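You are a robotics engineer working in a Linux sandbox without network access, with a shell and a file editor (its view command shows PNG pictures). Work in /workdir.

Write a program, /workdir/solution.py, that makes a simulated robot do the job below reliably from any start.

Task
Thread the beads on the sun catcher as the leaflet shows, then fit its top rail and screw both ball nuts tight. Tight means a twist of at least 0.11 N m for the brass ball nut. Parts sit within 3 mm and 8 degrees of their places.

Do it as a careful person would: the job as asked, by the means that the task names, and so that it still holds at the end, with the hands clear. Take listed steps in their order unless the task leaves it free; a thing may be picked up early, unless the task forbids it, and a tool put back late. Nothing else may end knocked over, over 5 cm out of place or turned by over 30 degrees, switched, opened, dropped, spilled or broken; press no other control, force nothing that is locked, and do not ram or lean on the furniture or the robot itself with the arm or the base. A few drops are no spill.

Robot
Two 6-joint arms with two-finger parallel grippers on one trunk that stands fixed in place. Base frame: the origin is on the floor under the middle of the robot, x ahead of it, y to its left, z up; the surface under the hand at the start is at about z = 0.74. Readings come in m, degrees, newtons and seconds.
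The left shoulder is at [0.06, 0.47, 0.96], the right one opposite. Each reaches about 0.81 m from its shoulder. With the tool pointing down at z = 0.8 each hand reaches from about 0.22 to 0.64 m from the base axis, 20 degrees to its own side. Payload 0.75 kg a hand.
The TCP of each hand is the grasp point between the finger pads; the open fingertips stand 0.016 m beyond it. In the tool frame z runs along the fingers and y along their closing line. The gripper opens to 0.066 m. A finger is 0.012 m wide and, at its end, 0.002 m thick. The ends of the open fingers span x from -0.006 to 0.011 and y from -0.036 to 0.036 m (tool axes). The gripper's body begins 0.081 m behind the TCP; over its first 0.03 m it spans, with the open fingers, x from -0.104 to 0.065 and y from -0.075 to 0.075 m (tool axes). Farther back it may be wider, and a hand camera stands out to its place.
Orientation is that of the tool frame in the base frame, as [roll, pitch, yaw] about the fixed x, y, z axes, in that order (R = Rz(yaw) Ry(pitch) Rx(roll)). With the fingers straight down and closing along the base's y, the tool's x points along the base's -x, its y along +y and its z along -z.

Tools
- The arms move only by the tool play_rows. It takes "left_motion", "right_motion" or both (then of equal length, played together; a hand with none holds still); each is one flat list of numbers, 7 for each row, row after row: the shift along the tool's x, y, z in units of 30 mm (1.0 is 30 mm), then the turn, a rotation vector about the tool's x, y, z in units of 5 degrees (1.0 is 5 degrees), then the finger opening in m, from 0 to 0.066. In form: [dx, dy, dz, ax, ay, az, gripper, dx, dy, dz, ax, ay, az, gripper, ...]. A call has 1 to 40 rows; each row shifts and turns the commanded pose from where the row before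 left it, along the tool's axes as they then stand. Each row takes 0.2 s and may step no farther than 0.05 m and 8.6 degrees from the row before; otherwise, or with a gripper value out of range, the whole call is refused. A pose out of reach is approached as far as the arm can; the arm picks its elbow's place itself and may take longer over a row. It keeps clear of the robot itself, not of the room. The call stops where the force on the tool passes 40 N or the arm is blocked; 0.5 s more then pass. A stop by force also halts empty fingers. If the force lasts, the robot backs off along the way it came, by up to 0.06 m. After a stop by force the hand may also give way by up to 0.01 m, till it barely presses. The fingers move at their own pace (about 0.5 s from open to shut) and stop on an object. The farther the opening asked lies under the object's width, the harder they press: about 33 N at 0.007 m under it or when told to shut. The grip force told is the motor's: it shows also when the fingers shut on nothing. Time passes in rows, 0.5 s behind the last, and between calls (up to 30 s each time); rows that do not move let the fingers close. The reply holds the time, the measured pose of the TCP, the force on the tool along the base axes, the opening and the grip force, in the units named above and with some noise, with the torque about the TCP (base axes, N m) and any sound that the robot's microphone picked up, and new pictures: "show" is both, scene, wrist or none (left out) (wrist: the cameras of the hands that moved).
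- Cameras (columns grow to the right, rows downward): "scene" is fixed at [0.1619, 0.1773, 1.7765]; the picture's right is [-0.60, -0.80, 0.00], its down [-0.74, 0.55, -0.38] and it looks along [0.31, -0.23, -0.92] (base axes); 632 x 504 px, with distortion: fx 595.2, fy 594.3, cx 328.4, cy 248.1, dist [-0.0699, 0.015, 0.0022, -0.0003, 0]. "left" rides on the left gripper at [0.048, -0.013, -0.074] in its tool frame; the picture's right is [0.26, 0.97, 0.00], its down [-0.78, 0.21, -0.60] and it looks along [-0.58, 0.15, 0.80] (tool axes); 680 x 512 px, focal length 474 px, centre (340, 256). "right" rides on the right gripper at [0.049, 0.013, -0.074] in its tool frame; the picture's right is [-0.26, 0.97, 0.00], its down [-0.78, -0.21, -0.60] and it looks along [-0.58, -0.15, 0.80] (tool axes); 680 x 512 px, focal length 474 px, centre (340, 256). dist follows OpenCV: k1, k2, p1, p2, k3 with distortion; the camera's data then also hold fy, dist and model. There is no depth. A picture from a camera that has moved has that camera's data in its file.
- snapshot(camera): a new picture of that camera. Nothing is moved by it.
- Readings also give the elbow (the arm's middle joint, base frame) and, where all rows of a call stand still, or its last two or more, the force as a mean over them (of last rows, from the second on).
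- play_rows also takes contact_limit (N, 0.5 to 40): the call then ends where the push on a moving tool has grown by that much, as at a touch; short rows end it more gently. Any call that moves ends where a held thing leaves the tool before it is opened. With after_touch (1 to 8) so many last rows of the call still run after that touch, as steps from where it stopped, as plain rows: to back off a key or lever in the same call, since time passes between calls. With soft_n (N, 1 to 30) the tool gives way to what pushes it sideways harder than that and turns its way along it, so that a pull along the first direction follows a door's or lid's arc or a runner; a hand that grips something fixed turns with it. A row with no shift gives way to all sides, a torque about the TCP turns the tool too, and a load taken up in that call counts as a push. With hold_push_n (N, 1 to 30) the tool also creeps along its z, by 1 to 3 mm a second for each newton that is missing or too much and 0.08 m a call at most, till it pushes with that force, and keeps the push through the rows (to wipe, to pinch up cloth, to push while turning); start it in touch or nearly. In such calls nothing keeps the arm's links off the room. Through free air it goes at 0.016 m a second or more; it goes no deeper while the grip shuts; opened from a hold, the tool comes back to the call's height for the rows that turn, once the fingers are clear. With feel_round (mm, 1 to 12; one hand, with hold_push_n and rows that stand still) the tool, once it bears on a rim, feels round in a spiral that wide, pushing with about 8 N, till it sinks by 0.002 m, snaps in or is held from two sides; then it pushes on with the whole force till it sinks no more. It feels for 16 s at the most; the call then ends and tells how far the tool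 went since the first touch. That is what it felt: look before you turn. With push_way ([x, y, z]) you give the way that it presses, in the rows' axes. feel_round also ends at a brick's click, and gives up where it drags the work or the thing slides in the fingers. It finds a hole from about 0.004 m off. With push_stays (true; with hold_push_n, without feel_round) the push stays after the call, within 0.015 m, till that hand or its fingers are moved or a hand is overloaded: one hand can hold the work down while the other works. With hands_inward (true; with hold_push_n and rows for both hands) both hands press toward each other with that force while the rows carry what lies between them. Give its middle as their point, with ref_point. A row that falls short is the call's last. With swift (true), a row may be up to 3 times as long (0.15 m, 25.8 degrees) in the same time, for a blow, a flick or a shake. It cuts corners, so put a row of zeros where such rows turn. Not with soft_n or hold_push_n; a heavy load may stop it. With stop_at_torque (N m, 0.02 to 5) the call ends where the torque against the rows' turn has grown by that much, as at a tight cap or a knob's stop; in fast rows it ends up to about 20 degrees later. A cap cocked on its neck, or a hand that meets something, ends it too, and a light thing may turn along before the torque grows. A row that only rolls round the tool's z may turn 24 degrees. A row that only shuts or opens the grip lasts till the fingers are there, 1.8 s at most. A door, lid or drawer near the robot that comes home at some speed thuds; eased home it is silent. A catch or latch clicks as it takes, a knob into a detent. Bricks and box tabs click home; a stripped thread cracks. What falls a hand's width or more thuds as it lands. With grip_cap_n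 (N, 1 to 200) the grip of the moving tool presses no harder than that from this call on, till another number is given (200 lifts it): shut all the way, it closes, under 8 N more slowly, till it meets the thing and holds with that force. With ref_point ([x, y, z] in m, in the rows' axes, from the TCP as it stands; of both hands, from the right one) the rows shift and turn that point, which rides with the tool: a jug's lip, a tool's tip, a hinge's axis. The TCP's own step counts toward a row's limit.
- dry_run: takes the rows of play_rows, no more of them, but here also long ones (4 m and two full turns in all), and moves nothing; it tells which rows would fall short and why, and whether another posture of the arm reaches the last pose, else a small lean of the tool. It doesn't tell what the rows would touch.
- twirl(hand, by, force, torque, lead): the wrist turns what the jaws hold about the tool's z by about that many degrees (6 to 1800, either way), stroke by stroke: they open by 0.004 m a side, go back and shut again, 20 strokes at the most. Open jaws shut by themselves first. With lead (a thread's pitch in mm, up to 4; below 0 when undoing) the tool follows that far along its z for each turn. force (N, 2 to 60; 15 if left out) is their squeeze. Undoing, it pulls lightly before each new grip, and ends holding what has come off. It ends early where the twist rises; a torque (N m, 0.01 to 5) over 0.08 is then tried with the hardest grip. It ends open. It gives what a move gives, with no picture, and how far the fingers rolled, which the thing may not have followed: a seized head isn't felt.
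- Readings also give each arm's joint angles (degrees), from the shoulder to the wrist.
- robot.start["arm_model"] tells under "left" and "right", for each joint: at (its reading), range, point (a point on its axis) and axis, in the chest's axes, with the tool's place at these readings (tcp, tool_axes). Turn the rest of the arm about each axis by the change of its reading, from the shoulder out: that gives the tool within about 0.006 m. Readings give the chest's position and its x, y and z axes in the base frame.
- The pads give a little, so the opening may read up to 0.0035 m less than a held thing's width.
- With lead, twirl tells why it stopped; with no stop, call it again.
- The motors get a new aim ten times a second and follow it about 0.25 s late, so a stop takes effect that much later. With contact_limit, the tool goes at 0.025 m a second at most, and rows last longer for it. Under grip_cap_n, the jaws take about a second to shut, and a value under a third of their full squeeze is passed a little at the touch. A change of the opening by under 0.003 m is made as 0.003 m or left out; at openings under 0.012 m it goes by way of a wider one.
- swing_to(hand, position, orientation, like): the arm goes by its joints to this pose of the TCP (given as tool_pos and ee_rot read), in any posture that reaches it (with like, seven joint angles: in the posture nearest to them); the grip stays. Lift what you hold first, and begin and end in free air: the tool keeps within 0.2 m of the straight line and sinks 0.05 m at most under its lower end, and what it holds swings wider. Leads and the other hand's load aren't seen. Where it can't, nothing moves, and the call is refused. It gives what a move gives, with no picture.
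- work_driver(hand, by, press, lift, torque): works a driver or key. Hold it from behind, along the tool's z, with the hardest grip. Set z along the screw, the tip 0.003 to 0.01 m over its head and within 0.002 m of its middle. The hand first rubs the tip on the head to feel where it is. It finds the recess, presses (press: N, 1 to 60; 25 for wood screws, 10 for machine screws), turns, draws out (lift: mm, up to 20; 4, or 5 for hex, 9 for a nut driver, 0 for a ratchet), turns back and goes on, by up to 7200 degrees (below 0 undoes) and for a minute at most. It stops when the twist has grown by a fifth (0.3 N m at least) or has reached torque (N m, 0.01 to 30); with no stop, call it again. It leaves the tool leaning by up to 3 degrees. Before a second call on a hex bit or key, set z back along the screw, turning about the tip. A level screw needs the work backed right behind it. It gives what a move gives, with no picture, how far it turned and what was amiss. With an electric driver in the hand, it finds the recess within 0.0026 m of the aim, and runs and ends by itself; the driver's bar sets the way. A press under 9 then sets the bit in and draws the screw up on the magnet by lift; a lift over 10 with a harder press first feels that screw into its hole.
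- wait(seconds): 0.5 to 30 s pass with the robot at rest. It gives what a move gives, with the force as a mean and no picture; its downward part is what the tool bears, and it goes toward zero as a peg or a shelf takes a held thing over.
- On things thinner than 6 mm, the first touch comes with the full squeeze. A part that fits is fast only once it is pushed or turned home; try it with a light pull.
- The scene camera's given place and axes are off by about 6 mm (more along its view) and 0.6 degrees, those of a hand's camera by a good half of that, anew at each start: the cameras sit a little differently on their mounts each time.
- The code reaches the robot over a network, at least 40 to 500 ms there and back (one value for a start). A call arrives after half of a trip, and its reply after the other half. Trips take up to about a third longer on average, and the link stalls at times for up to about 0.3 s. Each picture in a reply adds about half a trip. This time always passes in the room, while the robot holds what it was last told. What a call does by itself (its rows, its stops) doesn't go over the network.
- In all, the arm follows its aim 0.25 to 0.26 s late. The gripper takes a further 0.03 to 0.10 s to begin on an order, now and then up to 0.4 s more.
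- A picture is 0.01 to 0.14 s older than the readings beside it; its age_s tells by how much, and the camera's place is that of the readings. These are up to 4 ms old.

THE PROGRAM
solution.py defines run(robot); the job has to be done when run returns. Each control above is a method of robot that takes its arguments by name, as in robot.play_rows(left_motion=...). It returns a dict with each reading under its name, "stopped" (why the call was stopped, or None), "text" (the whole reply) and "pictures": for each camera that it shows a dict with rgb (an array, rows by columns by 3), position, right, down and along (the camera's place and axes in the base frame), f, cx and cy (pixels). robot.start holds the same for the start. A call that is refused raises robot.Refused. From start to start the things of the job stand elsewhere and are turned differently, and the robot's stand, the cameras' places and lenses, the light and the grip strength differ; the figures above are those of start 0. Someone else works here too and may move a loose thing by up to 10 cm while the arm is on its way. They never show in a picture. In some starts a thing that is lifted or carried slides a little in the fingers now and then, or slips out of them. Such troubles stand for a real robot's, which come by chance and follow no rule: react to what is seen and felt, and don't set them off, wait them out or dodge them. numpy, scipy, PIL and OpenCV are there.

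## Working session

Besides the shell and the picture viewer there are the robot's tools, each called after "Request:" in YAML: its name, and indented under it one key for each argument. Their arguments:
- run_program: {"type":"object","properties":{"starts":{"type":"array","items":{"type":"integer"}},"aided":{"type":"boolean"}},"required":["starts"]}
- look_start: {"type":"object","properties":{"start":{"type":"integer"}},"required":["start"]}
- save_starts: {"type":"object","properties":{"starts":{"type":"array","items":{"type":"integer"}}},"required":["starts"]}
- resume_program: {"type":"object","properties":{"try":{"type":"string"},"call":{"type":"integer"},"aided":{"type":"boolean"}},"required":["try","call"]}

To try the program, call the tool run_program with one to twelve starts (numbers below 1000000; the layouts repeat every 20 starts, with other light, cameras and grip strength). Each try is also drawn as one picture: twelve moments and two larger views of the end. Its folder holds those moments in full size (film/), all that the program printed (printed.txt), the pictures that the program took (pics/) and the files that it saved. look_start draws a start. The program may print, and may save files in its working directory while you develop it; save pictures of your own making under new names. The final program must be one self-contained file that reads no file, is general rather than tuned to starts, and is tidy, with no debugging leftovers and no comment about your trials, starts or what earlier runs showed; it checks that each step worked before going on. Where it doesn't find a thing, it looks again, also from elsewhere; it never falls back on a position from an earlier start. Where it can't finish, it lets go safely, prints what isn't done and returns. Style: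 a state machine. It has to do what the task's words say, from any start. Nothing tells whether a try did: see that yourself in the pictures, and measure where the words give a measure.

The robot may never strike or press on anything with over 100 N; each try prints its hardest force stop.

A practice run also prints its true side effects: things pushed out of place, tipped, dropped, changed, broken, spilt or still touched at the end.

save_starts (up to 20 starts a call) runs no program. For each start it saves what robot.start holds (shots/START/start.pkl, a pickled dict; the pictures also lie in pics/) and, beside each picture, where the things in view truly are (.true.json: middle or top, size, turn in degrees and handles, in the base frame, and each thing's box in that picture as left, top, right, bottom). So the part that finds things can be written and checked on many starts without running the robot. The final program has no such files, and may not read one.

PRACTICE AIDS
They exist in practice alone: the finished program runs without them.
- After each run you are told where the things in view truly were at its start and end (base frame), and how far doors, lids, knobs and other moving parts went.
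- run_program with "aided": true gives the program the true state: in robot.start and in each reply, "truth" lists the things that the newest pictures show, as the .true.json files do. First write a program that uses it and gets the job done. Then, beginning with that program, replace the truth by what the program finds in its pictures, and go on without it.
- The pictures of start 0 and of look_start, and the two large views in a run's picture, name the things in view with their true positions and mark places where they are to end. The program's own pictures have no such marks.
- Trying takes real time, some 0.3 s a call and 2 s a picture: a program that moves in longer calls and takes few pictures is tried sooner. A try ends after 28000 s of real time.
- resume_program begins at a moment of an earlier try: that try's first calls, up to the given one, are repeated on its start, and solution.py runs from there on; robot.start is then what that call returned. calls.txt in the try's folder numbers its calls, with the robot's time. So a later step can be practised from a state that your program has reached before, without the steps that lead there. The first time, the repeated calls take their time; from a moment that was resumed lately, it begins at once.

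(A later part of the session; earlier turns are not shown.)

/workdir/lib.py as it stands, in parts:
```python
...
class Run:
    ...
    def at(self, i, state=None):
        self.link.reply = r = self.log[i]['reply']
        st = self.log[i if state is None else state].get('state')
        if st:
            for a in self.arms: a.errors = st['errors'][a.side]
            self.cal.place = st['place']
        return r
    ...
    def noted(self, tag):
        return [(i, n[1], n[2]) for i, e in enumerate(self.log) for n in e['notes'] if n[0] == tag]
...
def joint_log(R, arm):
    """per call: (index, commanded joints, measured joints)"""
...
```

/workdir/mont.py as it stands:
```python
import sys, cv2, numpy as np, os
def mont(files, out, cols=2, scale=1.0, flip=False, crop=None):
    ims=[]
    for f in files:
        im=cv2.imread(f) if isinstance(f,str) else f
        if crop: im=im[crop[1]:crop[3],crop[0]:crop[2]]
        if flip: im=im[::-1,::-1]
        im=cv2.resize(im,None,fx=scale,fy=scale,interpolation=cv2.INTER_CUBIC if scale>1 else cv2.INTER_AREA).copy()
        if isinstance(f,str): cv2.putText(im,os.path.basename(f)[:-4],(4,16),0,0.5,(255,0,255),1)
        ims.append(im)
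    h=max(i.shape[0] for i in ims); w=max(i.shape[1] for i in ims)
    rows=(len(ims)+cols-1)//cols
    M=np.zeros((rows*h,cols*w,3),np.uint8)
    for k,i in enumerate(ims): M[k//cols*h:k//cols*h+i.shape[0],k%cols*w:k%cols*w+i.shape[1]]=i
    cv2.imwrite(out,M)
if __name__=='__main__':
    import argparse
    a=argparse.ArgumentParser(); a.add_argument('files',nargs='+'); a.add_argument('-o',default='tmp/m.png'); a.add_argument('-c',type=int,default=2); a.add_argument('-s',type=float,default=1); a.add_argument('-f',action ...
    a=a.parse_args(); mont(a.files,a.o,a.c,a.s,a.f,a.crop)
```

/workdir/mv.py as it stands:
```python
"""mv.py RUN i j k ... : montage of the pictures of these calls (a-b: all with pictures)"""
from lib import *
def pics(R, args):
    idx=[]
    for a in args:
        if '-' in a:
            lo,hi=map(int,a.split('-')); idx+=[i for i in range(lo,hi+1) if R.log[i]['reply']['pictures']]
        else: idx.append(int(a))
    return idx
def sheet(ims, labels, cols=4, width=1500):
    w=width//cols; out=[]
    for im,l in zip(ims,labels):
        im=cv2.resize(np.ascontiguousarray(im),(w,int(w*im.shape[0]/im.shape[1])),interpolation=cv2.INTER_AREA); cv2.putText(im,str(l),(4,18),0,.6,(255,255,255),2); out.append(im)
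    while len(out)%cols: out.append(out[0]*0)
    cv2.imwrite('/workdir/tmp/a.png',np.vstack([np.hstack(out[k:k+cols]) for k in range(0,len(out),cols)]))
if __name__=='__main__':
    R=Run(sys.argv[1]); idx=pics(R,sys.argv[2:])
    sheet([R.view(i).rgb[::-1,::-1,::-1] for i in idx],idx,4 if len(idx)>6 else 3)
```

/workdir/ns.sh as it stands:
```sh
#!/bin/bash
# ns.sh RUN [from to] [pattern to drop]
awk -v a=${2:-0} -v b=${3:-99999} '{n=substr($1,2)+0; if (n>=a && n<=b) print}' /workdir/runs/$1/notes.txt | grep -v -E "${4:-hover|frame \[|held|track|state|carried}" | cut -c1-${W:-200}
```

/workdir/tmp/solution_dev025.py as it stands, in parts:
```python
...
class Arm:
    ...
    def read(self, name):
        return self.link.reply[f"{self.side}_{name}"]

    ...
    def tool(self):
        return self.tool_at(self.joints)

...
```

View /workdir/tmp/a.png

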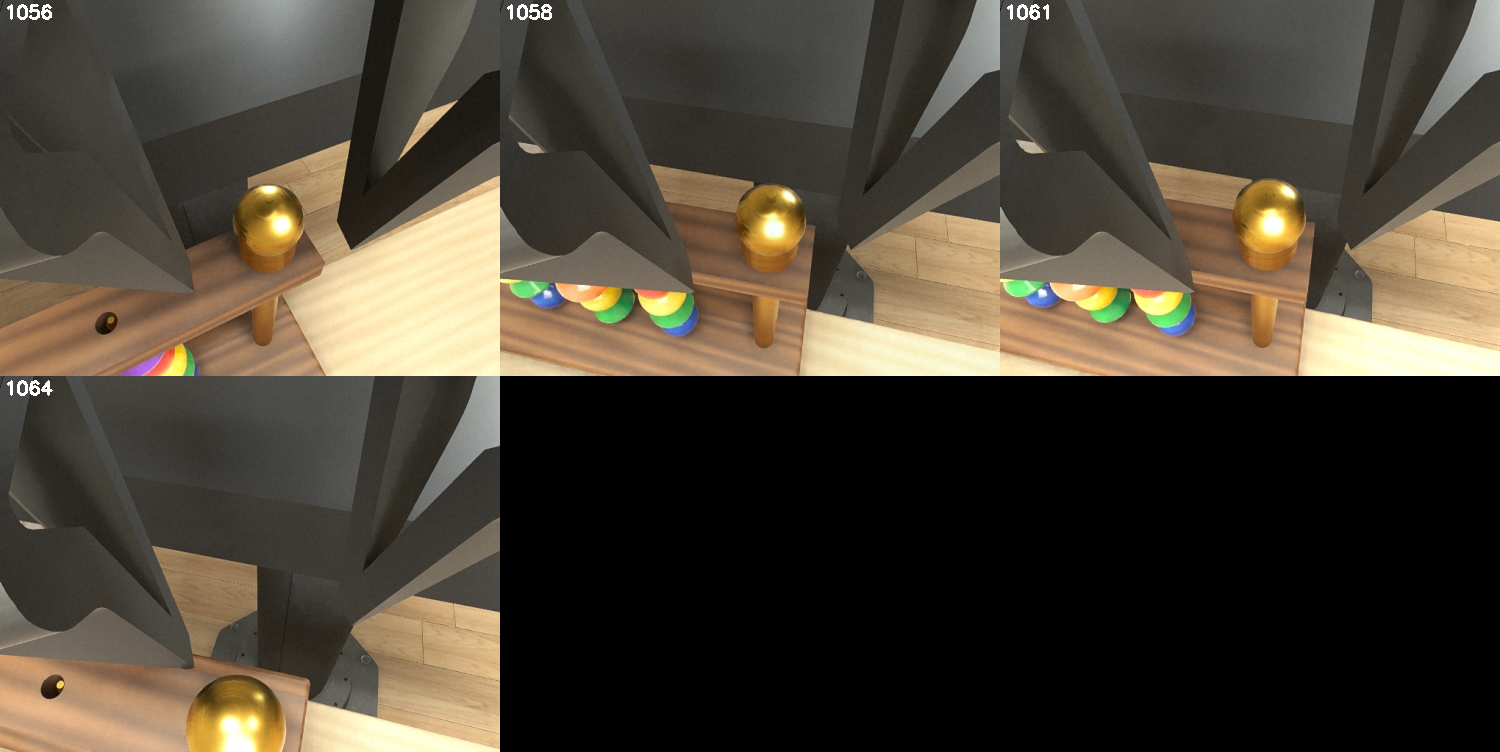

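```bash
cd /workdir && cat src/f_room.py src/g_plans.py
```

```text
# -------------------------------------------------------------------- room

def hand_pieces(opening):
    """The fingers, their knuckles, the camera and the gripper's body as convex pieces in the tool's axes."""
    knuckles = [slab((36, 44, 36), -64, 0) + [2 * MM, side * (opening / 2 + 26 * MM), 0] for side in (1, -1)]
    camera = slab((26, 60, 26), -80, 0) + [52 * MM, 0, 0]
    body = slab((169, 150, 150), -156, 0) - [19.5 * MM, 0, 0]
    return [finger.points for finger in finger_shape(opening, -50)] + knuckles + [camera, body]


@lru_cache(maxsize=None)
def hand_faces(opening):
    """The hand's corners and its pieces' face planes, with the room that the bulky pieces should keep."""
    hulls = [ConvexHull(piece) for piece in hand_pieces(opening)]
    extra = [0, 0, 4 * MM, 4 * MM, 4 * MM, 6 * MM]
    corners = np.vstack([np.c_[hull.points[hull.vertices], [room] * len(hull.vertices)] for hull, room in zip(hulls, extra)])
    return corners, [np.unique(hull.equations.round(6), axis=0) - [0, 0, 0, room] for hull, room in zip(hulls, extra)]


def clearance(tool, opening, balls):
    """How far a hand stays from some balls; its fingertips may come close to the table."""
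    corners, pieces = hand_faces(round(opening, 3))
    local = tool.into(balls[:, :3])
    near = np.all((local > corners[:, :3].min(axis=0) - 0.04) & (local < corners[:, :3].max(axis=0) + 0.04), axis=1)
    local, radii = local[near], balls[near, 3]
    gaps = [np.min(np.max(local @ faces[:, :3].T + faces[:, 3], axis=1) - radii, initial=1.0) for faces in pieces]
    bulky = corners[corners[:, 3] > 0]
    return min(*gaps, np.min(tool.out(bulky[:, :3])[:, 2] - bulky[:, 3]) - FELT)


class Room:
    """What is known of the things on the table."""

    TRAYS = ((0.168, 0.22), (0.24, 0.24))
    LEAFLET = (0.42, 0.32, 67)
    STAND = ((0.14, 0.82), (0.172, 0.82), (0.172, 0.785))  # x and z just inside the robot's own stand

    def __init__(self, calibration):
        self.calibration = calibration
        self.loose, self.mounted = [], []
        self.trays, self.leaflet, self.near_edge = [], None, None
        self.fixtures = np.vstack([balls_along([x, -0.6, z], [x, 0.6, z], 0.025) for x, z in self.STAND])

    @property
    def frame(self):
        return self.calibration.frame

    def mount(self, part, step):
        """Notes a part as sitting on the frame, in whose axes its pose is then told."""
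        part.pose = upright([step.x * MM, 0, step.z * MM])
        self.mounted = [other for other in self.mounted if other is not part] + [part]
        self.calibration.shape = self.frame_shape(self.mounted)

    @staticmethod
    def frame_shape(parts):
        studs = FRAME[-2:]
        if any(part.kind == "rail" for part in parts):
            bare = [x for x in POSTS if not any(part.kind == "nut" and part.pose.p[0] * x > 0 for part in parts)]
            studs = [stud_shape(x, RAIL_TOP, "light")._replace(mark=True) for x in bare]
        return FRAME[:-2] + studs + [part.cover for part in parts]

    def floor(self, point):
        inside = [np.all(abs(tray.into(point)[:2]) < np.array(size) / 2) for tray, size in self.trays]
        return FELT if any(inside) else TABLE

    def balls(self, without=None, frame=None, rods=RODS):
        """Everything on the table but one part, as balls."""
        frame = frame or self.frame
        return np.vstack([self.fixtures, placed(frame_balls(rods), frame)]
                         + [placed(part.balls, frame @ part.pose) for part in self.mounted if part is not without]
                         + [placed(part.balls, part.pose) for part in self.loose if part is not without])

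    def free_spots(self, arm, part):
        """Places for a part, on the table or in a tray, with room around them; the handiest for this arm first."""
        spots = level_grid((self.near_edge + 0.06, 0.6), (-0.5, 0.4), TABLE + 15 * MM, 0.015).reshape(-1, 3)
        balls = self.balls(part)
        room = np.min(cdist(spots, balls[:, :3]) - balls[:, 3], axis=1)
        reach = length((spots - arm.linkage.shoulder)[:, :2])
        cost = length(spots - part.pose.p) + 2 * abs(reach - 0.4) - 4 * np.minimum(room, 0.05)
        return [spots[k] for k in np.argsort(cost) if room[k] > 0.028 and 0.27 < reach[k] < 0.54]

    def hide_frame(self, view):
        for solid in self.calibration.shape:
            view.block(self.frame.out(solid.points), 4)

    def hide_leaflet(self, view):
        width, height, slope = self.LEAFLET
        top = height * np.array([np.cos(np.radians(slope)), 0, np.sin(np.radians(slope))])
        view.block(self.leaflet.out([np.add(corner, [0, side * width / 2, 0])
                                     for corner in ([0, 0, 0], top, [0.2, 0, 0]) for side in (1, -1)]))

    def find_fixtures(self, views):
        """Finds both trays, the leaflet and the table's near edge."""
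        plan = Plan(views, TABLE + 6 * MM)
        pale = (plan.g > 1.035 * plan.r) & (plan.g > 0.6)
        y = plan.grid[..., 1] - self.frame.p[1]
        self.trays, sticks = [], []
        for size, side in zip(self.TRAYS, (1, -1)):
            for tray in plan.boxes(pale & (y * side > 0), np.subtract(size, 0.02), np.r_[-12:13, 78:103], 20 * MM):
                self.trays.append((tray, size))
                corners = tray.out((np.r_[size, 0] / 2 - [4 * MM, 4 * MM, MM]) * [[1, 1, 1], [1, -1, 1], [-1, -1, 1], [-1, 1, 1]])
                sticks += [balls_along(a, b, 5 * MM) for a, b in zip(corners, np.roll(corners, 1, axis=0))]
        printed = (plan.b > 1.1 * plan.r) | plan.walnut
        behind = plan.grid[..., 0] > max([tray.p[0] + size[0] / 2 for tray, size in self.trays], default=0) - 0.04
        width, height, slope = self.LEAFLET
        strips = plan.boxes(printed & behind, (0.05, width), np.r_[-16:17], 30 * MM)
        if len(self.trays) < 2 or not strips:
            raise Trouble("the trays or the leaflet aren't to be seen")
        bright = plan.share(plan.g > 0.7)[:, abs(y[0]) < 0.35].sum(axis=1)
        rows = plan.grid[:, 0, 0]
        off_table = (bright < 0.5 * plan.seen[:, abs(y[0]) < 0.35].sum(axis=1) + 10) & (rows < self.frame.p[0])
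        self.near_edge = np.max(rows[off_table], initial=rows[0])
        self.leaflet = Pose(strips[0].out([-0.025, 0, -6 * MM]), strips[0].R)
        for up in np.arange(0, height, 12 * MM):
            middle = turn_y(-slope) @ [up, 0, -10 * MM]
            sticks.append(balls_along(*self.leaflet.out([middle + [0, side * width / 2, 0] for side in (1, -1)]), 14 * MM))
        self.fixtures = np.vstack([self.fixtures, *sticks])

    def survey(self, views, least=0.3):
        """Replaces what is known of the loose parts wherever these views show the table."""
        for view in views:
            self.hide_frame(view)
        if self.leaflet is None:
            self.find_fixtures(views)
        for view in views:
            self.hide_leaflet(view)
        plan = Plan(views, TABLE + 13 * MM, x_range=(self.near_edge, 0.78))
        found = []
        if not any(part.kind == "rail" for part in self.mounted):
            rails = plan.boxes(plan.walnut, np.array(RAIL[:2]) * MM, np.arange(-90, 90, 2), 10 * MM)
            found += [Part("rail", pose) for pose in rails]
        paints = list(Plan.PAINTS)
        density = np.array([plan.density(paint) for paint in paints])
        while density.max() > least:
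            k, i, j = np.unravel_index(np.argmax(density), density.shape)
            away = length(plan.grid - plan.grid[i, j])
            kind = paints[k]
            if kind == "gold":
                kind = "nut" if np.median(plan.hue[plan.painted(kind) & (away < 10 * MM)]) < 41 else "yellow"
            found.append(Part(kind, upright(plan.grid[i, j])))
            density[:, away < 17 * MM] = 0
            density[k, away < 20 * MM] = 0
        shown = plan.grid[plan.seen]
        self.loose = found + [part for part in self.loose if length(shown - part.pose.p).min() > 12 * MM]


# ------------------------------------------------------------------- plans

PAD = np.array([3.6, 0, 10]) * MM  # The middle of the finger pads, in the tool's axes.
TIPS = np.array([3.6, 0, 12.5]) * MM  # A shallow hold, which keeps the fingers over a tray's rim.
NUT_HOLD = np.array([0.6, 0, 8.5]) * MM  # A nut is held close to the tool's axis.
COLLAR_HOLD = np.array([2.8, 0, 5.0]) * MM  # With the fingertips on its collar, a nut takes most twist.
PLUMB = -26  # At this tilt the camera looks straight down on what the pads hold.
ROD_HOLD = ROD_TOP - 12  # The height at which the frame is carried by its middle rod, in mm.


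class Grip(namedtuple("Grip", "azimuth tilt opening hold", defaults=(PAD,))):
    """A way to hold a thing: the tool's direction, the opening before it shuts, and the held point in its axes."""

    @property
    def axes(self):
        return pointing(self.azimuth, self.tilt)

    def at(self, point):
        return Pose(point - self.axes @ self.hold, self.axes)


def cheapest(options, extra=lambda option: 0.0):
    """The best of some (cost, option) pairs, where an extra cost is slow to reckon; (inf, None) if none will do."""
    best = np.inf, None
    for cost, option in sorted(options, key=lambda pair: pair[0]):
        if cost >= best[0]:
            break
        cost += extra(option)
        if cost < best[0]:
            best = cost, option
    return best


def strain(arm, poses, opening, balls):
    """A cost for a stretched arm and for little room around the hand; infinite where it won't do."""
    if any(arm.ease(pose) < 2 for pose in poses):
        return np.inf
    gap = np.inf
    for pose in poses:
        gap = min(gap, clearance(pose, opening, balls))
        if gap < 0.5 * MM:
            return np.inf
    return 3 * max(0, 5 - gap / MM) ** 2 + max(0, 62 - arm.joints_for(poses[0])[2]) / 2


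def grip_strain(arm, grip, point, balls):
    """The strain of coming to a point with a grip, and of leaving upward."""
    pose = grip.at(point)
    back = arm.behind(pose)
    way = [pose, back, arm.above(back), arm.above(pose), arm.reachable(pose.shifted(UP * 0.04)),
           arm.reachable(back.shifted(UP * 0.04))]
    return strain(arm, way, grip.opening, balls) + 60 * sum(pose.is_near(snag, 0.03, 17) for snag in arm.snags)


def best_grip(arm, point, width, tilt, balls, hold=PAD, azimuths=None):
    """The best grip at one tilt for a thing of this width, from any side or from the given ones."""
    bearing = arm.bearing(point)
    azimuths = bearing + np.arange(-160, 161, 10) if azimuths is None else azimuths
    grips = [(abs(wrap(azimuth - bearing)) / 15 + cost, Grip(azimuth, tilt, width + spare * MM, hold))
             for azimuth in azimuths for spare, cost in ((14, 0), (9, 12), (6, 40))]
    return cheapest(grips, lambda grip: grip_strain(arm, grip, point, balls))


def frame_path(start, goal):
    """Poses from one place of the frame to another; it begins to turn once it is under way."""
    yaw = heading(start.R[:, 0])
    change = wrap(heading(goal.R[:, 0]) - yaw)
    count = int(max(length(goal.p - start.p) / 0.03, abs(change) / 10)) + 2
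    return [upright(start.p + (goal.p - start.p) * share, yaw + change * max(0, (share - 0.25) / 0.75))
            for share in np.arange(1, count + 1) / count]


def base_gap(middles, yaw, balls):
    """How far the frame's base stays from some balls, seen from above, for one or more places."""
    offsets = (balls[:, :3] - np.reshape(middles, (-1, 1, 3))) @ turn_z(yaw)
    return np.min(length(np.maximum(abs(offsets[..., :2]) - np.array(BASE[:2]) * MM / 2, 0)) - balls[:, 3], axis=1)


Turn = namedtuple("Turn", "grip spot axes")
Carry = namedtuple("Carry", "arm grip goal lift")


class Planner:
    """Chooses grips and places. Each method returns (cost, choice), or (inf, None)."""

    def __init__(self, room, arms):
        self.room, self.arms = room, arms
        self.left, self.right = arms

    def handling(self, arm, part, step):
        """The cost of using an arm and a part for a step, also where the part would first have to be moved."""
        cost = self.mounting(arm, part, step)[0]
        if cost < np.inf:
            return np.clip(cost - 30, 0, 300)
        beyond = length((part.pose.p - arm.linkage.shoulder)[:2]) > 0.68
        return 300 + min(self.any_grip(arm, part)[0], 300) + 1000 * beyond

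    def any_grip(self, arm, part, balls=None, tilts=(20, 30, 10, 0, 40, -15, 48, -28)):
        """Some grip by which an arm can look at a part and take it."""
        balls = self.room.balls(part) if balls is None else balls
        for rank, tilt in enumerate(tilts):
            cost, grip = best_grip(arm, part.pose.p, part.width, tilt, balls)
            if grip:
                return cost + 5 * rank, grip
        return np.inf, None

    def threading(self, arm, bead, x):
        """The grips, at one tilt, to take a standing bead and to bring it to the rod at x.

        The camera is unsure of a bead's distance, which does no harm where it looks straight down the hole.
        """
        tip = self.room.frame.out([x * MM, 0, ROD_TOP * MM])
        at_bead, at_rod = self.room.balls(bead), self.room.balls(rods=[rod for rod in RODS if rod != x])
        options = []
        for tilt in sorted(range(-40, 41, 5), key=lambda tilt: abs(tilt - PLUMB)):
            if 1.5 * abs(tilt - PLUMB) > cheapest(options)[0]:
                break
            cost, over_rod = best_grip(arm, tip + UP * 5 * MM, bead.width, tilt, at_rod)
            if over_rod:
                more, grip = best_grip(arm, bead.pose.p, bead.width, tilt, at_bead)
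                options.append((cost + more + 1.5 * abs(tilt - PLUMB), (grip, over_rod)))
        return cheapest(options)

    def railing(self, arm, rail):
        """The grips, at one tilt, to take the rail by its middle and to bring it over the frame."""
        frame, balls, options = self.room.frame, self.room.balls(rail), []
        for tilt in (0, 10, -10, 20, -20):
            (cost, grip), (more, over_frame) = (
                best_grip(arm, point, rail.width, tilt, near, TIPS, heading(pose.R[:, 0]) + np.array([0, 180]))
                for point, pose, near in ((rail.pose.p, rail.pose, balls),
                                          (frame.out([0, 0, STUD_TOP * MM]), frame, self.room.balls(rail, rods=()))))
            options.append((cost + more + abs(tilt), (grip, over_frame)))
        return cheapest(options)

    def screwing(self, arm, nut, x):
        """Upright grips with the nut on the tool's axis, so that rolling the tool turns it."""
        hold, top = NUT_HOLD, self.room.frame.out([x * MM, 0, (STUD_TOP + NUT / 2) * MM])
        cost, grip = best_grip(arm, nut.pose.p, nut.width, 0, self.room.balls(nut), hold)
        wound_back = arm.bearing(top) + np.array([140, 110, 80])
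        more, over_stud = best_grip(arm, top, nut.width, 0, self.room.balls(nut), hold, wound_back)
        return cheapest([(cost + more, (grip, over_stud))])

    def mounting(self, arm, part, step):
        """The grips to take a standing part and to bring it to its place."""
        if part.kind == "rail":
            return self.railing(arm, part)
        return (self.screwing if part.kind == "nut" else self.threading)(arm, part, step.x)

    def setting_down(self, arm, part, tilt, rise, azimuths=None):
        """A free spot, and tool axes at a tilt, to set a part down whose middle ends rise above the floor."""
        balls = self.room.balls(part)
        options = []
        for rank, spot in enumerate(self.room.free_spots(arm, part)[:60]):
            if rank > cheapest(options)[0]:
                break
            point = np.r_[spot[:2], self.room.floor(spot) + rise]
            cost, grip = best_grip(arm, point, part.width, tilt, balls, azimuths=azimuths)
            options += [(cost + rank, (point, grip.axes))] if grip else []
        return cheapest(options)

    def standing_up(self, arm, part):
        """Takes a lying part at one tilt and sets it down at another, so that it stands.

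        A nut that is upside down is laid on its side.
        """
        balls, rise = self.room.balls(part), part.points[:, 2].max()
        places = {}

        def place(tilt):
            if tilt not in places:
                places[tilt] = self.setting_down(arm, part, tilt, rise)
            return places[tilt]

        options = []
        for axis in (part.pose.axis, -part.pose.axis)[:1 if part.kind == "nut" else 2]:
            lean, asides = angle_between(axis, UP), (0, -8, 8)
            if part.kind == "nut" and lean > 135:
                lean, asides = 60, range(0, 360, 20)
            for first in (-32, -25, -15, 0, 15, 30, 40, 48):
                for sense in (1, -1):
                    last = int(np.clip(5 * round((first + sense * lean) / 5), -32, 50))
                    left = abs(lean - abs(last - first))
                    if left < 23:
                        cost = left + 3 * max(left - 17, 0) + max(abs(first - 9), abs(last - 9)) / 4
                        options.append((cost, (first, last, heading(axis * sense) + np.array(asides))))
        best = np.inf, None
        for cost, (first, last, azimuths) in sorted(options, key=lambda pair: pair[0]):
            for rank, azimuth in enumerate(azimuths):
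                more, grip = best_grip(arm, part.pose.p, part.width, first, balls, azimuths=[azimuth])
                total = cost + more + 15 * (rank > 0)
                if total < best[0] and total + place(last)[0] < best[0]:
                    best = total + place(last)[0], Turn(grip, *place(last)[1])
        return best

    def moving(self, arm, part, handy):
        """Takes a part as it lies and sets it down, turned about the upright, where handy(part) costs least."""
        balls = self.room.balls(part)
        options = []
        for azimuth in heading(part.pose.axis) + np.arange(0, 360, 15):
            askew = 0 if part.stands else 40 * abs(np.sin(np.radians(azimuth - heading(part.pose.axis))))
            options += [(askew + abs(tilt - 10) / 4 + cost, (part.width_across(azimuth), tilt, balls, hold, [azimuth]))
                        for tilt in range(-30, 46, 5) for hold, cost in ((PAD, 0), (TIPS, 30))]
        _, way = cheapest(options, lambda way: best_grip(arm, part.pose.p, *way)[0])
        grip = way and best_grip(arm, part.pose.p, *way)[1]
        if not grip:
            return np.inf, None
        pose, rise = part.pose, part.pose.p[2] - self.room.floor(part.pose.p)
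        options = []
        for spot in self.room.free_spots(arm, part)[:40:4]:
            point = np.r_[spot[:2], self.room.floor(spot) + rise]
            for azimuth in arm.bearing(point) + np.arange(-150, 151, 30):
                turned = grip._replace(azimuth=azimuth)
                if grip_strain(arm, turned, point, balls) < 30:
                    part.pose = Pose(point, turned.axes @ grip.axes.T @ pose.R)
                    options.append((handy(part)[0], Turn(grip, point, turned.axes)))
                    part.pose = pose
            if cheapest(options)[0] < 60:
                break
        return cheapest(options)

    def reach_cost(self, middles, yaw):
        """How badly the arms have to stretch to work on the frame at some places."""
        def farthest(arm, xs):
            spots = np.reshape(middles, (-1, 1, 3)) + np.outer(xs, turn_z(yaw)[:, 0]) * MM
            return length((spots - arm.linkage.shoulder)[..., :2]).max(axis=1) / MM

        posts, rods = farthest(self.right, POSTS), farthest(self.left, RODS)
        cost = np.maximum(posts - 505, 0) ** 2 / 40 + np.maximum(rods - 640, 0) ** 2 / 50
        return np.where((posts < 562) & (rods < 700), cost, np.inf)

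    def crowding(self, frame):
        """How hard the loose parts near the frame are to take with the frame at a place."""
        near = [part for part in self.room.loose if part.kind != "rail" and length(part.pose.p - frame.p) < 0.2]
        costs = [min(self.any_grip(arm, part, self.room.balls(part, frame))[0]
                     for arm in ([self.right] if part.kind == "nut" else self.arms)) for part in near]
        return sum(min(cost / 3, 150) for cost in costs)

    def carrying(self, goal):
        """The arm, grip and lift to carry the frame to a goal."""
        start, others = self.room.frame, self.room.balls(frame=upright([0, 0, 0]))
        path = frame_path(start, goal)
        low, high = others[abs(others[:, 2] - TABLE) < 0.045], others[others[:, 2] > TABLE + 0.03]
        gaps = [min(base_gap(pose.p, heading(pose.R[:, 0]), balls)[0] for pose in path) for balls in (low, high)]
        if gaps[1] < 8 * MM:
            return np.inf, None
        lift = 0.016 if gaps[0] > 8 * MM else 0.042
        point, balls = start.p + UP * ROD_HOLD * MM, self.room.balls(rods=(RODS[0], RODS[2]))
        change = wrap(heading(goal.R[:, 0]) - heading(start.R[:, 0]))

        def effort(choice):
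            arm, grip = choice
            way = [(pose @ start.inverse() @ grip.at(point)).shifted(UP * (lift + 0.035)) for pose in path]
            return grip_strain(arm, grip, point, balls) + strain(arm, way, 0.0, others)

        choices = [(abs(tilt - 20) / 3 + max(abs(twist), abs(end)) / 5, (arm, Grip(arm.bearing(point) + twist, tilt, 0.022)))
                   for arm in self.arms for tilt in range(0, 46, 5) for twist in range(-100, 101, 10)
                   for end in [wrap(arm.bearing(point) + twist + change - arm.bearing(goal.p))]]
        cost, choice = cheapest(choices, effort)
        return (cost + 20 * (lift > 0.02), Carry(*choice, goal, lift)) if choice else (np.inf, None)

    def frame_place(self):
        """A way to carry the frame to a free place where both arms can work on it."""
        start, others = self.room.frame, self.room.balls(frame=upright([0, 0, 0]))
        others = others[(abs(others[:, 2] - TABLE) < 0.04) & (abs(others[:, 1] + 0.06) < 0.3)]
        grid = level_grid((0.26, 0.5), (-0.2, 0.06), TABLE, 5 * MM).reshape(-1, 3)
        places = []
        for change in range(-110, 111, 5):
            yaw = heading(start.R[:, 0]) + change
            margins = grid[:, 0] - abs(turn_z(yaw)[0, :2]) @ BASE[:2] * MM / 2 - self.room.near_edge
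            middles = grid[(self.reach_cost(grid, yaw) < np.inf) & (margins > 5 * MM)]
            margins = margins[(self.reach_cost(grid, yaw) < np.inf) & (margins > 5 * MM)]
            gaps = base_gap(middles, yaw, others)
            costs = (self.reach_cost(middles, yaw) + np.maximum(30 - gaps / MM, 0) ** 2 / 8 + abs(change) / 6
                     + np.maximum(35 - margins / MM, 0) ** 2 / 25 + 60 * length(middles - start.p))
            places += [(cost, middle, yaw) for cost, middle, gap in zip(costs, middles, gaps) if gap > 10 * MM]
        tried, best = [], (np.inf, None)
        for cost, middle, yaw in sorted(places, key=lambda place: place[0]):
            if len(tried) == 25 or cost >= best[0]:
                break
            if all(length(middle - other) / 0.02 + abs(yaw - turned) / 20 > 1 for other, turned in tried):
                tried.append((middle, yaw))
                more, carry = self.carrying(upright(middle, yaw))
                if cost + more < best[0]:
                    best = cheapest([best, (cost + more + self.crowding(carry.goal), carry)])
        return best
```

```bash
cd /workdir && W=200 ./ns.sh 025_start6 1085 1200 "hover|frame \[|held|track|carried|stroke N|state"
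```

```text
[1087 2189s] nut [-9.35 -8.66  0.  ] in tool [0.96 0.2  7.72] [34. 29.  0.  0.] [61 40  0  0]
[1090 2196s] stopped stopped in row 9 (right hand): the torque grew by the amount asked; the commanded pose is now the measured one
[1090 2196s] stroke stopped in row 9 (right hand): the torque grew by the amount -107.074 [0.11, 0.0, -0.11] -0.1 0.016
[1091 2198s] nut [-10.25  -9.51   0.  ] in tool [1.38 0.8  8.36] [29. 32.  0.  0.] [62 39  0  0]
[1093 2202s] nut [-10.54  -9.6    0.  ] in tool [-0.93  1.61  7.97] [38. 29.  0.  0.] [61 40  0  0]
[1096 2206s] nut [-6.54 -4.21  0.  ] in tool [ 9.36 -3.07  2.04] [20. 30.  0.  0.] [76 43  0  0]
[1099 2211s] nut [-10.48  -9.48   0.  ] in tool [-1.29  1.85 10.66] [37. 32.  0.  0.] [60 39  0  0]
[1102 2216s] nut [-4.67 -1.39 -0.  ] in tool [ 9.49 -2.98  2.33] [17. 27.  0.  0.] [76 42  0  0]
[1102 2216s] TROUBLE the nut isn't to be seen on its stud
[1123 2271s] surveyed 0 []
[1125 2279s] nut [0.81 0.61 0.  ] in tool [-2.53 -1.92 50.54] [39. 21.  0.  0.] [62 26  0  0]
[1133 2289s] nut [0.84 0.6  0.  ] in tool [-1.09 -0.06 12.2 ] [33. 26.  0.  0.] [61 38  0  0]
[1134 2292s] nut [0.51 0.54 0.  ] in tool [-0.76 -1.64 11.07] [33. 28.  0.  0.] [60 38  0  0]
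[1137 2296s] nut [0.23 0.5  0.  ] in tool [ 0.9  -2.16  6.96] [30. 29.  0.  0.] [61 40  0  0]
[1140 2301s] stopped stopped in row 3 (right hand): the torque grew by the amount asked; the commanded pose is now the measured one
[1140 2301s] stroke stopped in row 3 (right hand): the torque grew by the amount -141.212 [0.14, 0.01, -0.19] -1.2 0.016
[1141 2303s] nut [ 0.35 -1.15  0.  ] in tool [ 2.33 -0.73  7.29] [34. 28.  0.  0.] [64 41  0  0]
[1143 2307s] nut [ 0.29 -1.13  0.  ] in tool [ 2.69 -0.93  6.36] [36. 29.  0.  0.] [64 41  0  0]
[1146 2312s] nut [ 0.32 -1.04  0.  ] in tool [ 2.43 -0.21  6.2 ] [42. 31.  0.  0.] [65 41  0  0]
[1149 2316s] nut [ 0.47 -1.09  0.  ] in tool [0.47 0.33 6.05] [34. 31.  0.  0.] [65 41  0  0]
[1152 2321s] nut [3.76 3.87 0.  ] in tool [ 9.27 -3.    2.45] [22. 26.  0.  0.] [74 43  0  0]
[1155 2326s] nut [ 0.34 -0.98  0.  ] in tool [-1.53  2.38  8.98] [34. 32.  0.  0.] [61 40  0  0]
[1158 2331s] nut [ 5.2   6.38 -0.  ] in tool [ 9.41 -3.02  2.  ] [16. 24.  0.  0.] [75 42  0  0]
[1158 2331s] TROUBLE the nut isn't to be seen on its stud
[1179 2385s] surveyed 0 []
[1181 2393s] nut [0.88 0.33 0.  ] in tool [-1.19 -3.03 50.76] [43. 20.  0.  0.] [61 27  0  0]
[1188 2402s] nut [0.46 0.22 0.  ] in tool [-0.09  0.24 11.9 ] [35. 32.  0.  0.] [62 39  0  0]
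[1189 2404s] nut [0.26 0.31 0.  ] in tool [ 0.59 -1.74  9.64] [30. 34.  0.  0.] [61 40  0  0]
[1192 2408s] stopped stopped in row 3 (right hand): the torque grew by the amount asked; the commanded pose is now the measured one
[1192 2408s] stroke stopped in row 3 (right hand): the torque grew by the amount -140.788 [0.07, 0.03, -0.16] -2.1 0.016
[1193 2410s] nut [ 0.02 -1.27  0.  ] in tool [0.48 0.02 7.86] [33. 28.  0.  0.] [60 41  0  0]
[1195 2413s] nut [-0.11 -1.37  0.  ] in tool [-0.22  0.35  8.08] [38. 31.  0.  0.] [61 41  0  0]
[1198 2418s] nut [ 4.21  5.35 -0.  ] in tool [ 8.9  -4.03  2.42] [17. 25.  0.  0.] [71 43  0  0]
[1198 2418s] TROUBLE the nut isn't to be seen on its stud
```

```bash
cd /workdir && python - <<'E'
from lib import *
R=Run('025_start2')
for i in (158,581,774,844):
    for k in (i-1,i,i+1):
        e=R.log[k]
        if any('out of reach' in n for n in e['reply']):
            R.at(k); side='left' if e['args'].get('left_motion') else 'right'; a=R.arms[side=='right']
            print(k,e['stack'],[(n,e['reply'][n]) for n in e['reply'] if 'out of reach' in n],len(e['args'][side+'_motion'])//7)
            print('  joints',a.joints,a.read('joint angles'),'tool',a.tool.p)
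            R.at(k-1); print('  before',a.joints,a.tool.p)
            cmd=[c for j,c,m in joint_log(R,a) if j==k]; print('  cmd',cmd)
E
W=200 ./ns.sh 025_start2 140 160 "hover|frame \[|held|track|carried|stroke N"
```

```text
158 ['run', 'run', 'work', 'thread', 'slip_on', 'hover', 'shift', 'play'] [('left hand out of reach, approached as far as the arm can', 'row 2 (row 2: the arm is stretched; short by 0.008 m and 0.0 degrees)')] 5
  joints [ 64.42  63.96  14.12  10.83  77.55 153.  ] [64.4, 62.9, 0.0, 16.3, 10.9, 76.4, 152.8] tool [ 0.32 -0.16  0.92]
  before [ 64.67  61.19  25.19  10.87  70.91 152.59] [ 0.32 -0.16  0.89]
  cmd [array([ 64.95,  58.89,  24.94,  10.84,  70.18, 152.59])]
159 ['run', 'run', 'work', 'recover', 'free_hand', 'shift', 'play'] [('left hand out of reach, approached as far as the arm can', 'row 3 (row 3: the arm is stretched; short by 0.008 m and 0.0 degrees)')] 4
  joints [ 64.41  64.09  11.22  10.74  80.16 153.6 ] [64.4, 62.8, 0.0, 13.7, 10.8, 79.0, 153.3] tool [ 0.32 -0.15  0.94]
  before [ 64.42  63.96  14.12  10.83  77.55 153.  ] [ 0.32 -0.16  0.92]
  cmd [array([ 64.95,  62.91,  11.22,  10.36,  79.71, 154.43])]
581 ['run', 'run', 'work', 'thread', 'slip_on', 'hover', 'shift', 'play'] [('left hand out of reach, approached as far as the arm can', 'row 2 (row 2: the arm is stretched; short by 0.012 m and 0.0 degrees)')] 5
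  joints [ 63.81  65.72  11.22  12.94  78.29 152.97] [63.8, 64.2, 0.0, 14.3, 13.1, 76.8, 152.6] tool [ 0.32 -0.16  0.92]
  before [ 64.15  62.28  23.    12.97  71.48 152.54] [ 0.32 -0.16  0.89]
  cmd [array([ 64.18,  58.56,  24.71,  13.26,  70.32, 152.07])]
582 ['run', 'run', 'work', 'recover', 'free_hand', 'shift', 'play'] [('left hand out of reach, approached as far as the arm can', 'row 3 (row 3: the arm is stretched; short by 0.008 m and 0.0 degrees)')] 4
  joints [ 63.78  64.43  11.22  12.95  79.69 153.4 ] [63.8, 63.5, 0.0, 13.1, 13.0, 78.7, 153.1] tool [ 0.32 -0.16  0.94]
  before [ 63.81  65.72  11.22  12.94  78.29 152.97] [ 0.32 -0.16  0.92]
  cmd [array([ 64.17,  62.48,  11.22,  12.69,  79.66, 154.28])]
774 ['run', 'run', 'work', 'thread', 'slip_on', 'look_beside', 'travel', 'go', 'move', 'play'] [('right hand out of reach, approached as far as the arm can', 'row 17 (row 17: joint 5 at its end (1 is at the shoulder); short by 0.021 m and 3.0 degrees)')] 22
  joints [ 48.1   44.99  51.34   6.75 125.35   3.24] [48.1, 45.0, 0.0, 51.2, 6.8, 125.5, 3.2] tool [ 0.33 -0.14  0.94]
  before [ -5.1   27.05 113.75  -1.73  68.19  -4.78] [ 0.35 -0.5   0.79]
  cmd [array([ 49.96,  51.68,  41.38,   6.08, 128.61,   1.67])]
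775 ['run', 'run', 'work', 'recover', 'free_hand', 'shift', 'play'] [('right hand out of reach, approached as far as the arm can', 'row 2 (row 2: joint 5 at its end (1 is at the shoulder); short by 0.009 m and 0.0 degrees)')] 4
  joints [ 48.06  44.96  51.39   6.67 125.32   3.24] [48.1, 45.0, 0.0, 51.3, 6.7, 125.5, 3.2] tool [ 0.33 -0.14  0.94]
  before [ 48.1   44.99  51.34   6.75 125.35   3.24] [ 0.33 -0.14  0.94]
  cmd [array([ 49.94,  51.6 ,  35.8 ,   6.61, 134.24,   2.48])]
844 ['run', 'run', 'work', 'thread', 'slip_on', 'look_beside', 'travel', 'go', 'move', 'play'] [('right hand out of reach, approached as far as the arm can', 'row 17 (row 17: joint 5 at its end (1 is at the shoulder); short by 0.02 m and 3.0 degrees)')] 22
  joints [ 47.78  43.65  53.56   5.72 125.23   2.41] [47.8, 43.6, 0.0, 53.6, 5.7, 125.2, 2.4] tool [ 0.33 -0.14  0.94]
  before [ -3.48  26.92 114.04  -1.92  67.82  -4.69] [ 0.35 -0.5   0.79]
  cmd [array([ 50.23,  51.91,  41.35,   5.64, 129.17,   1.92])]
845 ['run', 'run', 'work', 'recover', 'free_hand', 'shift', 'play'] [('right hand out of reach, approached as far as the arm can', 'row 1 (row 1: joint 5 at its end (1 is at the shoulder); short by 0.005 m and 0.0 degrees)')] 4
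  joints [ 47.81  43.74  53.39   5.69 125.52   2.36] [47.8, 43.7, 0.0, 53.4, 5.7, 125.5, 2.4] tool [ 0.33 -0.14  0.94]
  before [ 47.78  43.65  53.56   5.72 125.23   2.41] [ 0.33 -0.14  0.94]
  cmd [array([ 50.21,  51.8 ,  35.83,   6.15, 134.78,   2.68])]
[144 294s] grasp blue bead (31.955, -30, 0.035) at [ 4.29 -1.33  8.18] left -1.874
[146 298s] state thread 146
[158 323s] TROUBLE the left arm stopped: out of reach
[158 323s] state recover 158
```

```bash
cd /workdir && W=240 ./ns.sh 025_start2 296 380 "hover|frame \[|track|carried|stroke N"; echo; W=240 ./ns.sh 025_start4 305 400 "hover|frame \[|track|carried|stroke N"
```

```text
[297 594s] touch False [ -0.76  -0.02 -10.6 ] [0.9, 1.6, 0.8]
[298 594s] held green bead 21.3 [-0.09  0.05 -0.02  0.03  0.01 -0.06] [3.82 0.22 7.85] [ 0. 77.  0.  0. 23.  0.  0.] [ 0 78  0  0 31  0  0] 39 4
[298 594s] in [ -0.81  -0.07 -10.57] 0.495 [0.2, 0.3, 0.8]
[300 598s] state check 300
[301 604s] check [ 322.28 -123.11   91.45] [-0.19 -0.1   0.01  0.16  0.09 -0.1 ] [ 0. 35.  0.  4.  0.  0.  0.] [ 0 44  0 10  0  0  0] absent: [0. 0. 0. 1. 0. 0. 0.]
[301 604s] state choose 301
[301 604s] chosen Step(kind='green', x=-40, z=51.7) left [0.41 0.24 0.75]
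[301 604s] state fetch 301
[302 611s] mounting inf None
[302 611s] state regrasp 302
[302 611s] regrasp 29.501 ((-28.116, 0, 0.036), array([0.43, 0.31, 0.75]), -173.685, 0.0)
[310 628s] grasp green bead (-28.116, 0, 0.036) at [ 2.41 -0.45 12.39] left -0.106
[312 632s] held green bead 22.7 [-0.67 -0.48 -0.14  0.02  0.11  0.09] [ 2.43  0.11 12.48] [ 0. 32.  0. 17.  0.  0.  0.] [ 0 82  0 25  0  0  0] 39 8
[313 634s] stopped stopped in row 7 (left hand): the held thing left the tool; the commanded pose is now the measured one
[313 634s] TROUBLE the left arm stopped: stopped in row 7 (left hand): the held thing left the tool; the commanded pose is now the measured one
[313 634s] state recover 313
[320 652s] state survey 320
[333 682s] surveyed 13 ['rail', 'nut', 'nut']
[333 682s] state place_frame 333
[333 682s] state choose 333
[333 682s] chosen Step(kind='green', x=-40, z=51.7) left [0.42 0.25 0.75]
[334 686s] state fetch 334
[335 690s] mounting 59.137 [(-2.059, -30, 0.036), (92.567, -30, 0.036)]
[343 701s] grasp green bead (-2.059, -30, 0.036) at [ 2.28 -0.37  9.28] left 0.062
[345 709s] held green bead 18.9 [-0.03  0.06 -0.    0.08  0.04 -0.03] [2.37 0.04 9.25] [0. 8. 0. 0. 0. 0. 0.] [ 0 65  0  0 30  0  0] 39 12
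[345 709s] state thread 345
[346 716s] held green bead 18.7 [-0.02  0.04  0.02  0.03  0.01  0.01] [2.31 0.01 9.29] [0. 7. 0. 0. 0. 0. 0.] [ 0 65  0  0 30  0  0] 39 24
[346 716s] TROUBLE the green bead isn't to be seen in the fingers
[346 716s] state recover 346
[348 725s] held green bead 18.7 [ 0.01  0.06 -0.03 -0.    0.01 -0.01] [2.28 0.01 9.27] [ 0. 10.  0.  0.  0.  0.  0.] [ 0 64  0  0 30  0  0] 39 10
[351 729s] put green bead left 4.632 lean 0.154
[358 748s] state survey 358
[371 776s] surveyed 13 ['rail', 'nut', 'nut']
[371 776s] state place_frame 371
[371 776s] state choose 371
[371 776s] chosen Step(kind='green', x=-40, z=51.7) left [0.42 0.24 0.75]
[372 784s] state fetch 372
[373 788s] mounting inf None
[373 788s] state regrasp 373
[373 788s] regrasp 29.640 ((301.948, 0, 0.036), array([0.43, 0.31, 0.75]), -173.685, 0.0)

[307 565s] touch False [ -0.25  -0.24 -10.77] [-0.2, 0.9, 1.3]
[308 566s] held orange bead 24.3 [ 0.39 -0.12  0.22  0.02 -0.01 -0.05] [ 3.03 -0.    8.74] [71.  0. 21.  0.  0.] [94  0 31  0  0] 39 8
[308 566s] in [ -0.3   -0.51 -10.85] 0.575 [0.5, 1.1, 1.3]
[310 569s] state check 310
[311 572s] check [ 293.41 -103.67  -90.33] [ 0.19 -0.18 -0.03  0.09  0.2   0.57] [35.  3.  0.  0.  0.] [53 10  0  0  0] absent: [3. 4. 0. 0. 0.]
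[311 572s] state choose 311
[311 572s] chosen Step(kind='yellow', x=40, z=71.5) left [0.36 0.15 0.75]
[312 575s] state fetch 312
[313 579s] mounting 22.974 [(-16.653, -25, 0.035), (-229.194, -25, 0.035)]
[322 594s] grasp yellow bead (-16.653, -25, 0.035) at [ 2.04 -0.79  9.05] left -0.175
[324 597s] held yellow bead 20.1 [ 1.45 -0.96  0.54 -0.11  0.04 -0.27] [1.93 0.04 8.78] [14.  0.  5.  0.  0.] [78  0 32  0  0] 39 24
[324 597s] state thread 324
[325 606s] held yellow bead 20.1 [ 0.03  0.34  0.11 -0.14 -0.   -0.19] [ 1.9  -0.    8.85] [22.  0.  5.  0.  0.] [77  0 32  0  0] 39 23
[325 606s] TROUBLE the yellow bead isn't to be seen in the fingers
[325 606s] state recover 325
[327 615s] held yellow bead 20.1 [ 0.29  0.06  0.09  0.04  0.   -0.01] [2.08 0.   9.04] [20.  0.  1.  0.  0.] [77  0 32  0  0] 39 32
[331 619s] put yellow bead left -1.027 lean 0.212
[338 637s] state survey 338
[351 664s] surveyed 10 ['rail', 'nut', 'nut']
[351 664s] state place_frame 351
[351 664s] state choose 351
[351 664s] chosen Step(kind='yellow', x=40, z=71.5) left [0.36 0.15 0.75]
[352 670s] state fetch 352
[353 674s] mounting 23.551 [(-6.437, -30, 0.035), (90.832, -30, 0.035)]
[361 687s] grasp yellow bead (-6.437, -30, 0.035) at [ 3.04 -0.62  8.67] left -0.867
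[363 690s] held yellow bead 20.9 [-0.31  0.44  0.31  0.03 -0.19  0.34] [ 3.07 -0.19  9.  ] [38.  0.  0.  0.  0.] [79  0  0  0  0] 39 31 SLID [-0.52 11.53  2.99 -0.9  -0.04  1.98] [59.  0.  0.  0.  0.]
[363 690s] state thread 363
[363 690s] TROUBLE the yellow bead has turned in the fingers
[363 690s] state recover 363
[365 696s] held yellow bead 20.9 [ 0.03 -0.11  0.1  -0.04  0.01 -0.04] [ 3.11 -0.33  8.74] [59.  0.  0.  0.  0.] [80  0  0  0  0] 1 0
[369 700s] put yellow bead left -0.782 lean 75.378
[376 718s] state survey 376
[389 745s] surveyed 10 ['rail', 'nut', 'nut']
[389 745s] state place_frame 389
[389 745s] state choose 389
[389 745s] chosen Step(kind='yellow', x=40, z=71.5) right [0.36 0.15 0.75]
[389 745s] state fetch 389
[390 752s] mounting 166.844 [(63.951, 35, 0.030), (34.428, 35, 0.035)]
[390 752s] state regrasp 390
[390 752s] regrasp 58.954 ((423.365, 35, 0.031), array([ 0.39, -0.12,  0.75]), 106.709, 34.999)
[399 764s] grasp yellow bead (423.365, 35, 0.031) at [ 1.37  0.76 10.01] left -1.214
```

```bash
cd /workdir && cat t23.py; rm -f tmp/a.png; python t23.py 025_start4 318 321 324 325 361 363 && cp tmp/a.png tmp/b.png; rm -f tmp/a.png; python t23.py 025_start2 309 312 342 345 346 348
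```

```text
"""t23 RUN i j k: overlays of tracked parts, raw and fitted"""
from mv import *
ims=[];labels=[]
for arg in sys.argv[1:]:
    if 'start' in arg: R=Run(arg); T={i:d for i,w,d in R.noted('track')+R.noted('held')+R.noted('nut')}; continue
    i=int(arg); v=R.view(i); d=T[i]; P=unplain(d['pose']); px=v.project(P.p); r=int(474*.022/length(P.p-v.camera.p))
    ims.append(cv2.resize(np.ascontiguousarray(overlay(v,[(SHAPES[d['kind']],P)],3,(px,r))),(300,300),interpolation=cv2.INTER_AREA)); labels.append(i)
sheet(ims,labels,5,1500)Traceback (most recent call last):
  File "/workdir/t23.py", line 6, in <module>
    i=int(arg); v=R.view(i); d=T[i]; P=unplain(d['pose']); px=v.project(P.p); r=int(474*.022/length(P.p-v.camera.p))
                  ~~~~~~^^^
  File "/workdir/lib.py", line 40, in view
    r = dict(self.at(i, state)); side = side or [k for k in r['pictures'] if k != 'scene'][0]
                                                ~~~~~~~~~~~~~~~~~~~~~~~~~~~~~~~~~~~~~~~~~~^^^
IndexError: list index out of range
Traceback (most recent call last):
  File "/workdir/t23.py", line 6, in <module>
    i=int(arg); v=R.view(i); d=T[i]; P=unplain(d['pose']); px=v.project(P.p); r=int(474*.022/length(P.p-v.camera.p))
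                  ~~~~~~^^^
  File "/workdir/lib.py", line 40, in view
    r = dict(self.at(i, state)); side = side or [k for k in r['pictures'] if k != 'scene'][0]
                                                ~~~~~~~~~~~~~~~~~~~~~~~~~~~~~~~~~~~~~~~~~~^^^
IndexError: list index out of range
```

View /workdir/tmp/b.png

```text
The path /workdir/tmp/b.png does not exist. Please provide a valid path.
```

```bash
cd /workdir && rm -f tmp/a.png; python - <<'E'
from lib import *
for n,a,b in (('025_start4',313,364),('025_start2',302,350)):
    R=Run(n); print([i for i,w,d in R.noted('track')+R.noted('held') if a<=i<=b and R.log[i]['reply']['pictures']])
E
```

```text
[313, 314, 319, 353, 354, 358, 324, 325, 327, 363]
[302, 303, 307, 335, 340, 312, 345, 346, 348]
```

```bash
cd /workdir && rm -f tmp/a.png; python t23.py 025_start4 313 319 324 325 358 363 025_start2 307 312 340 345
```

```text
(no output)
```

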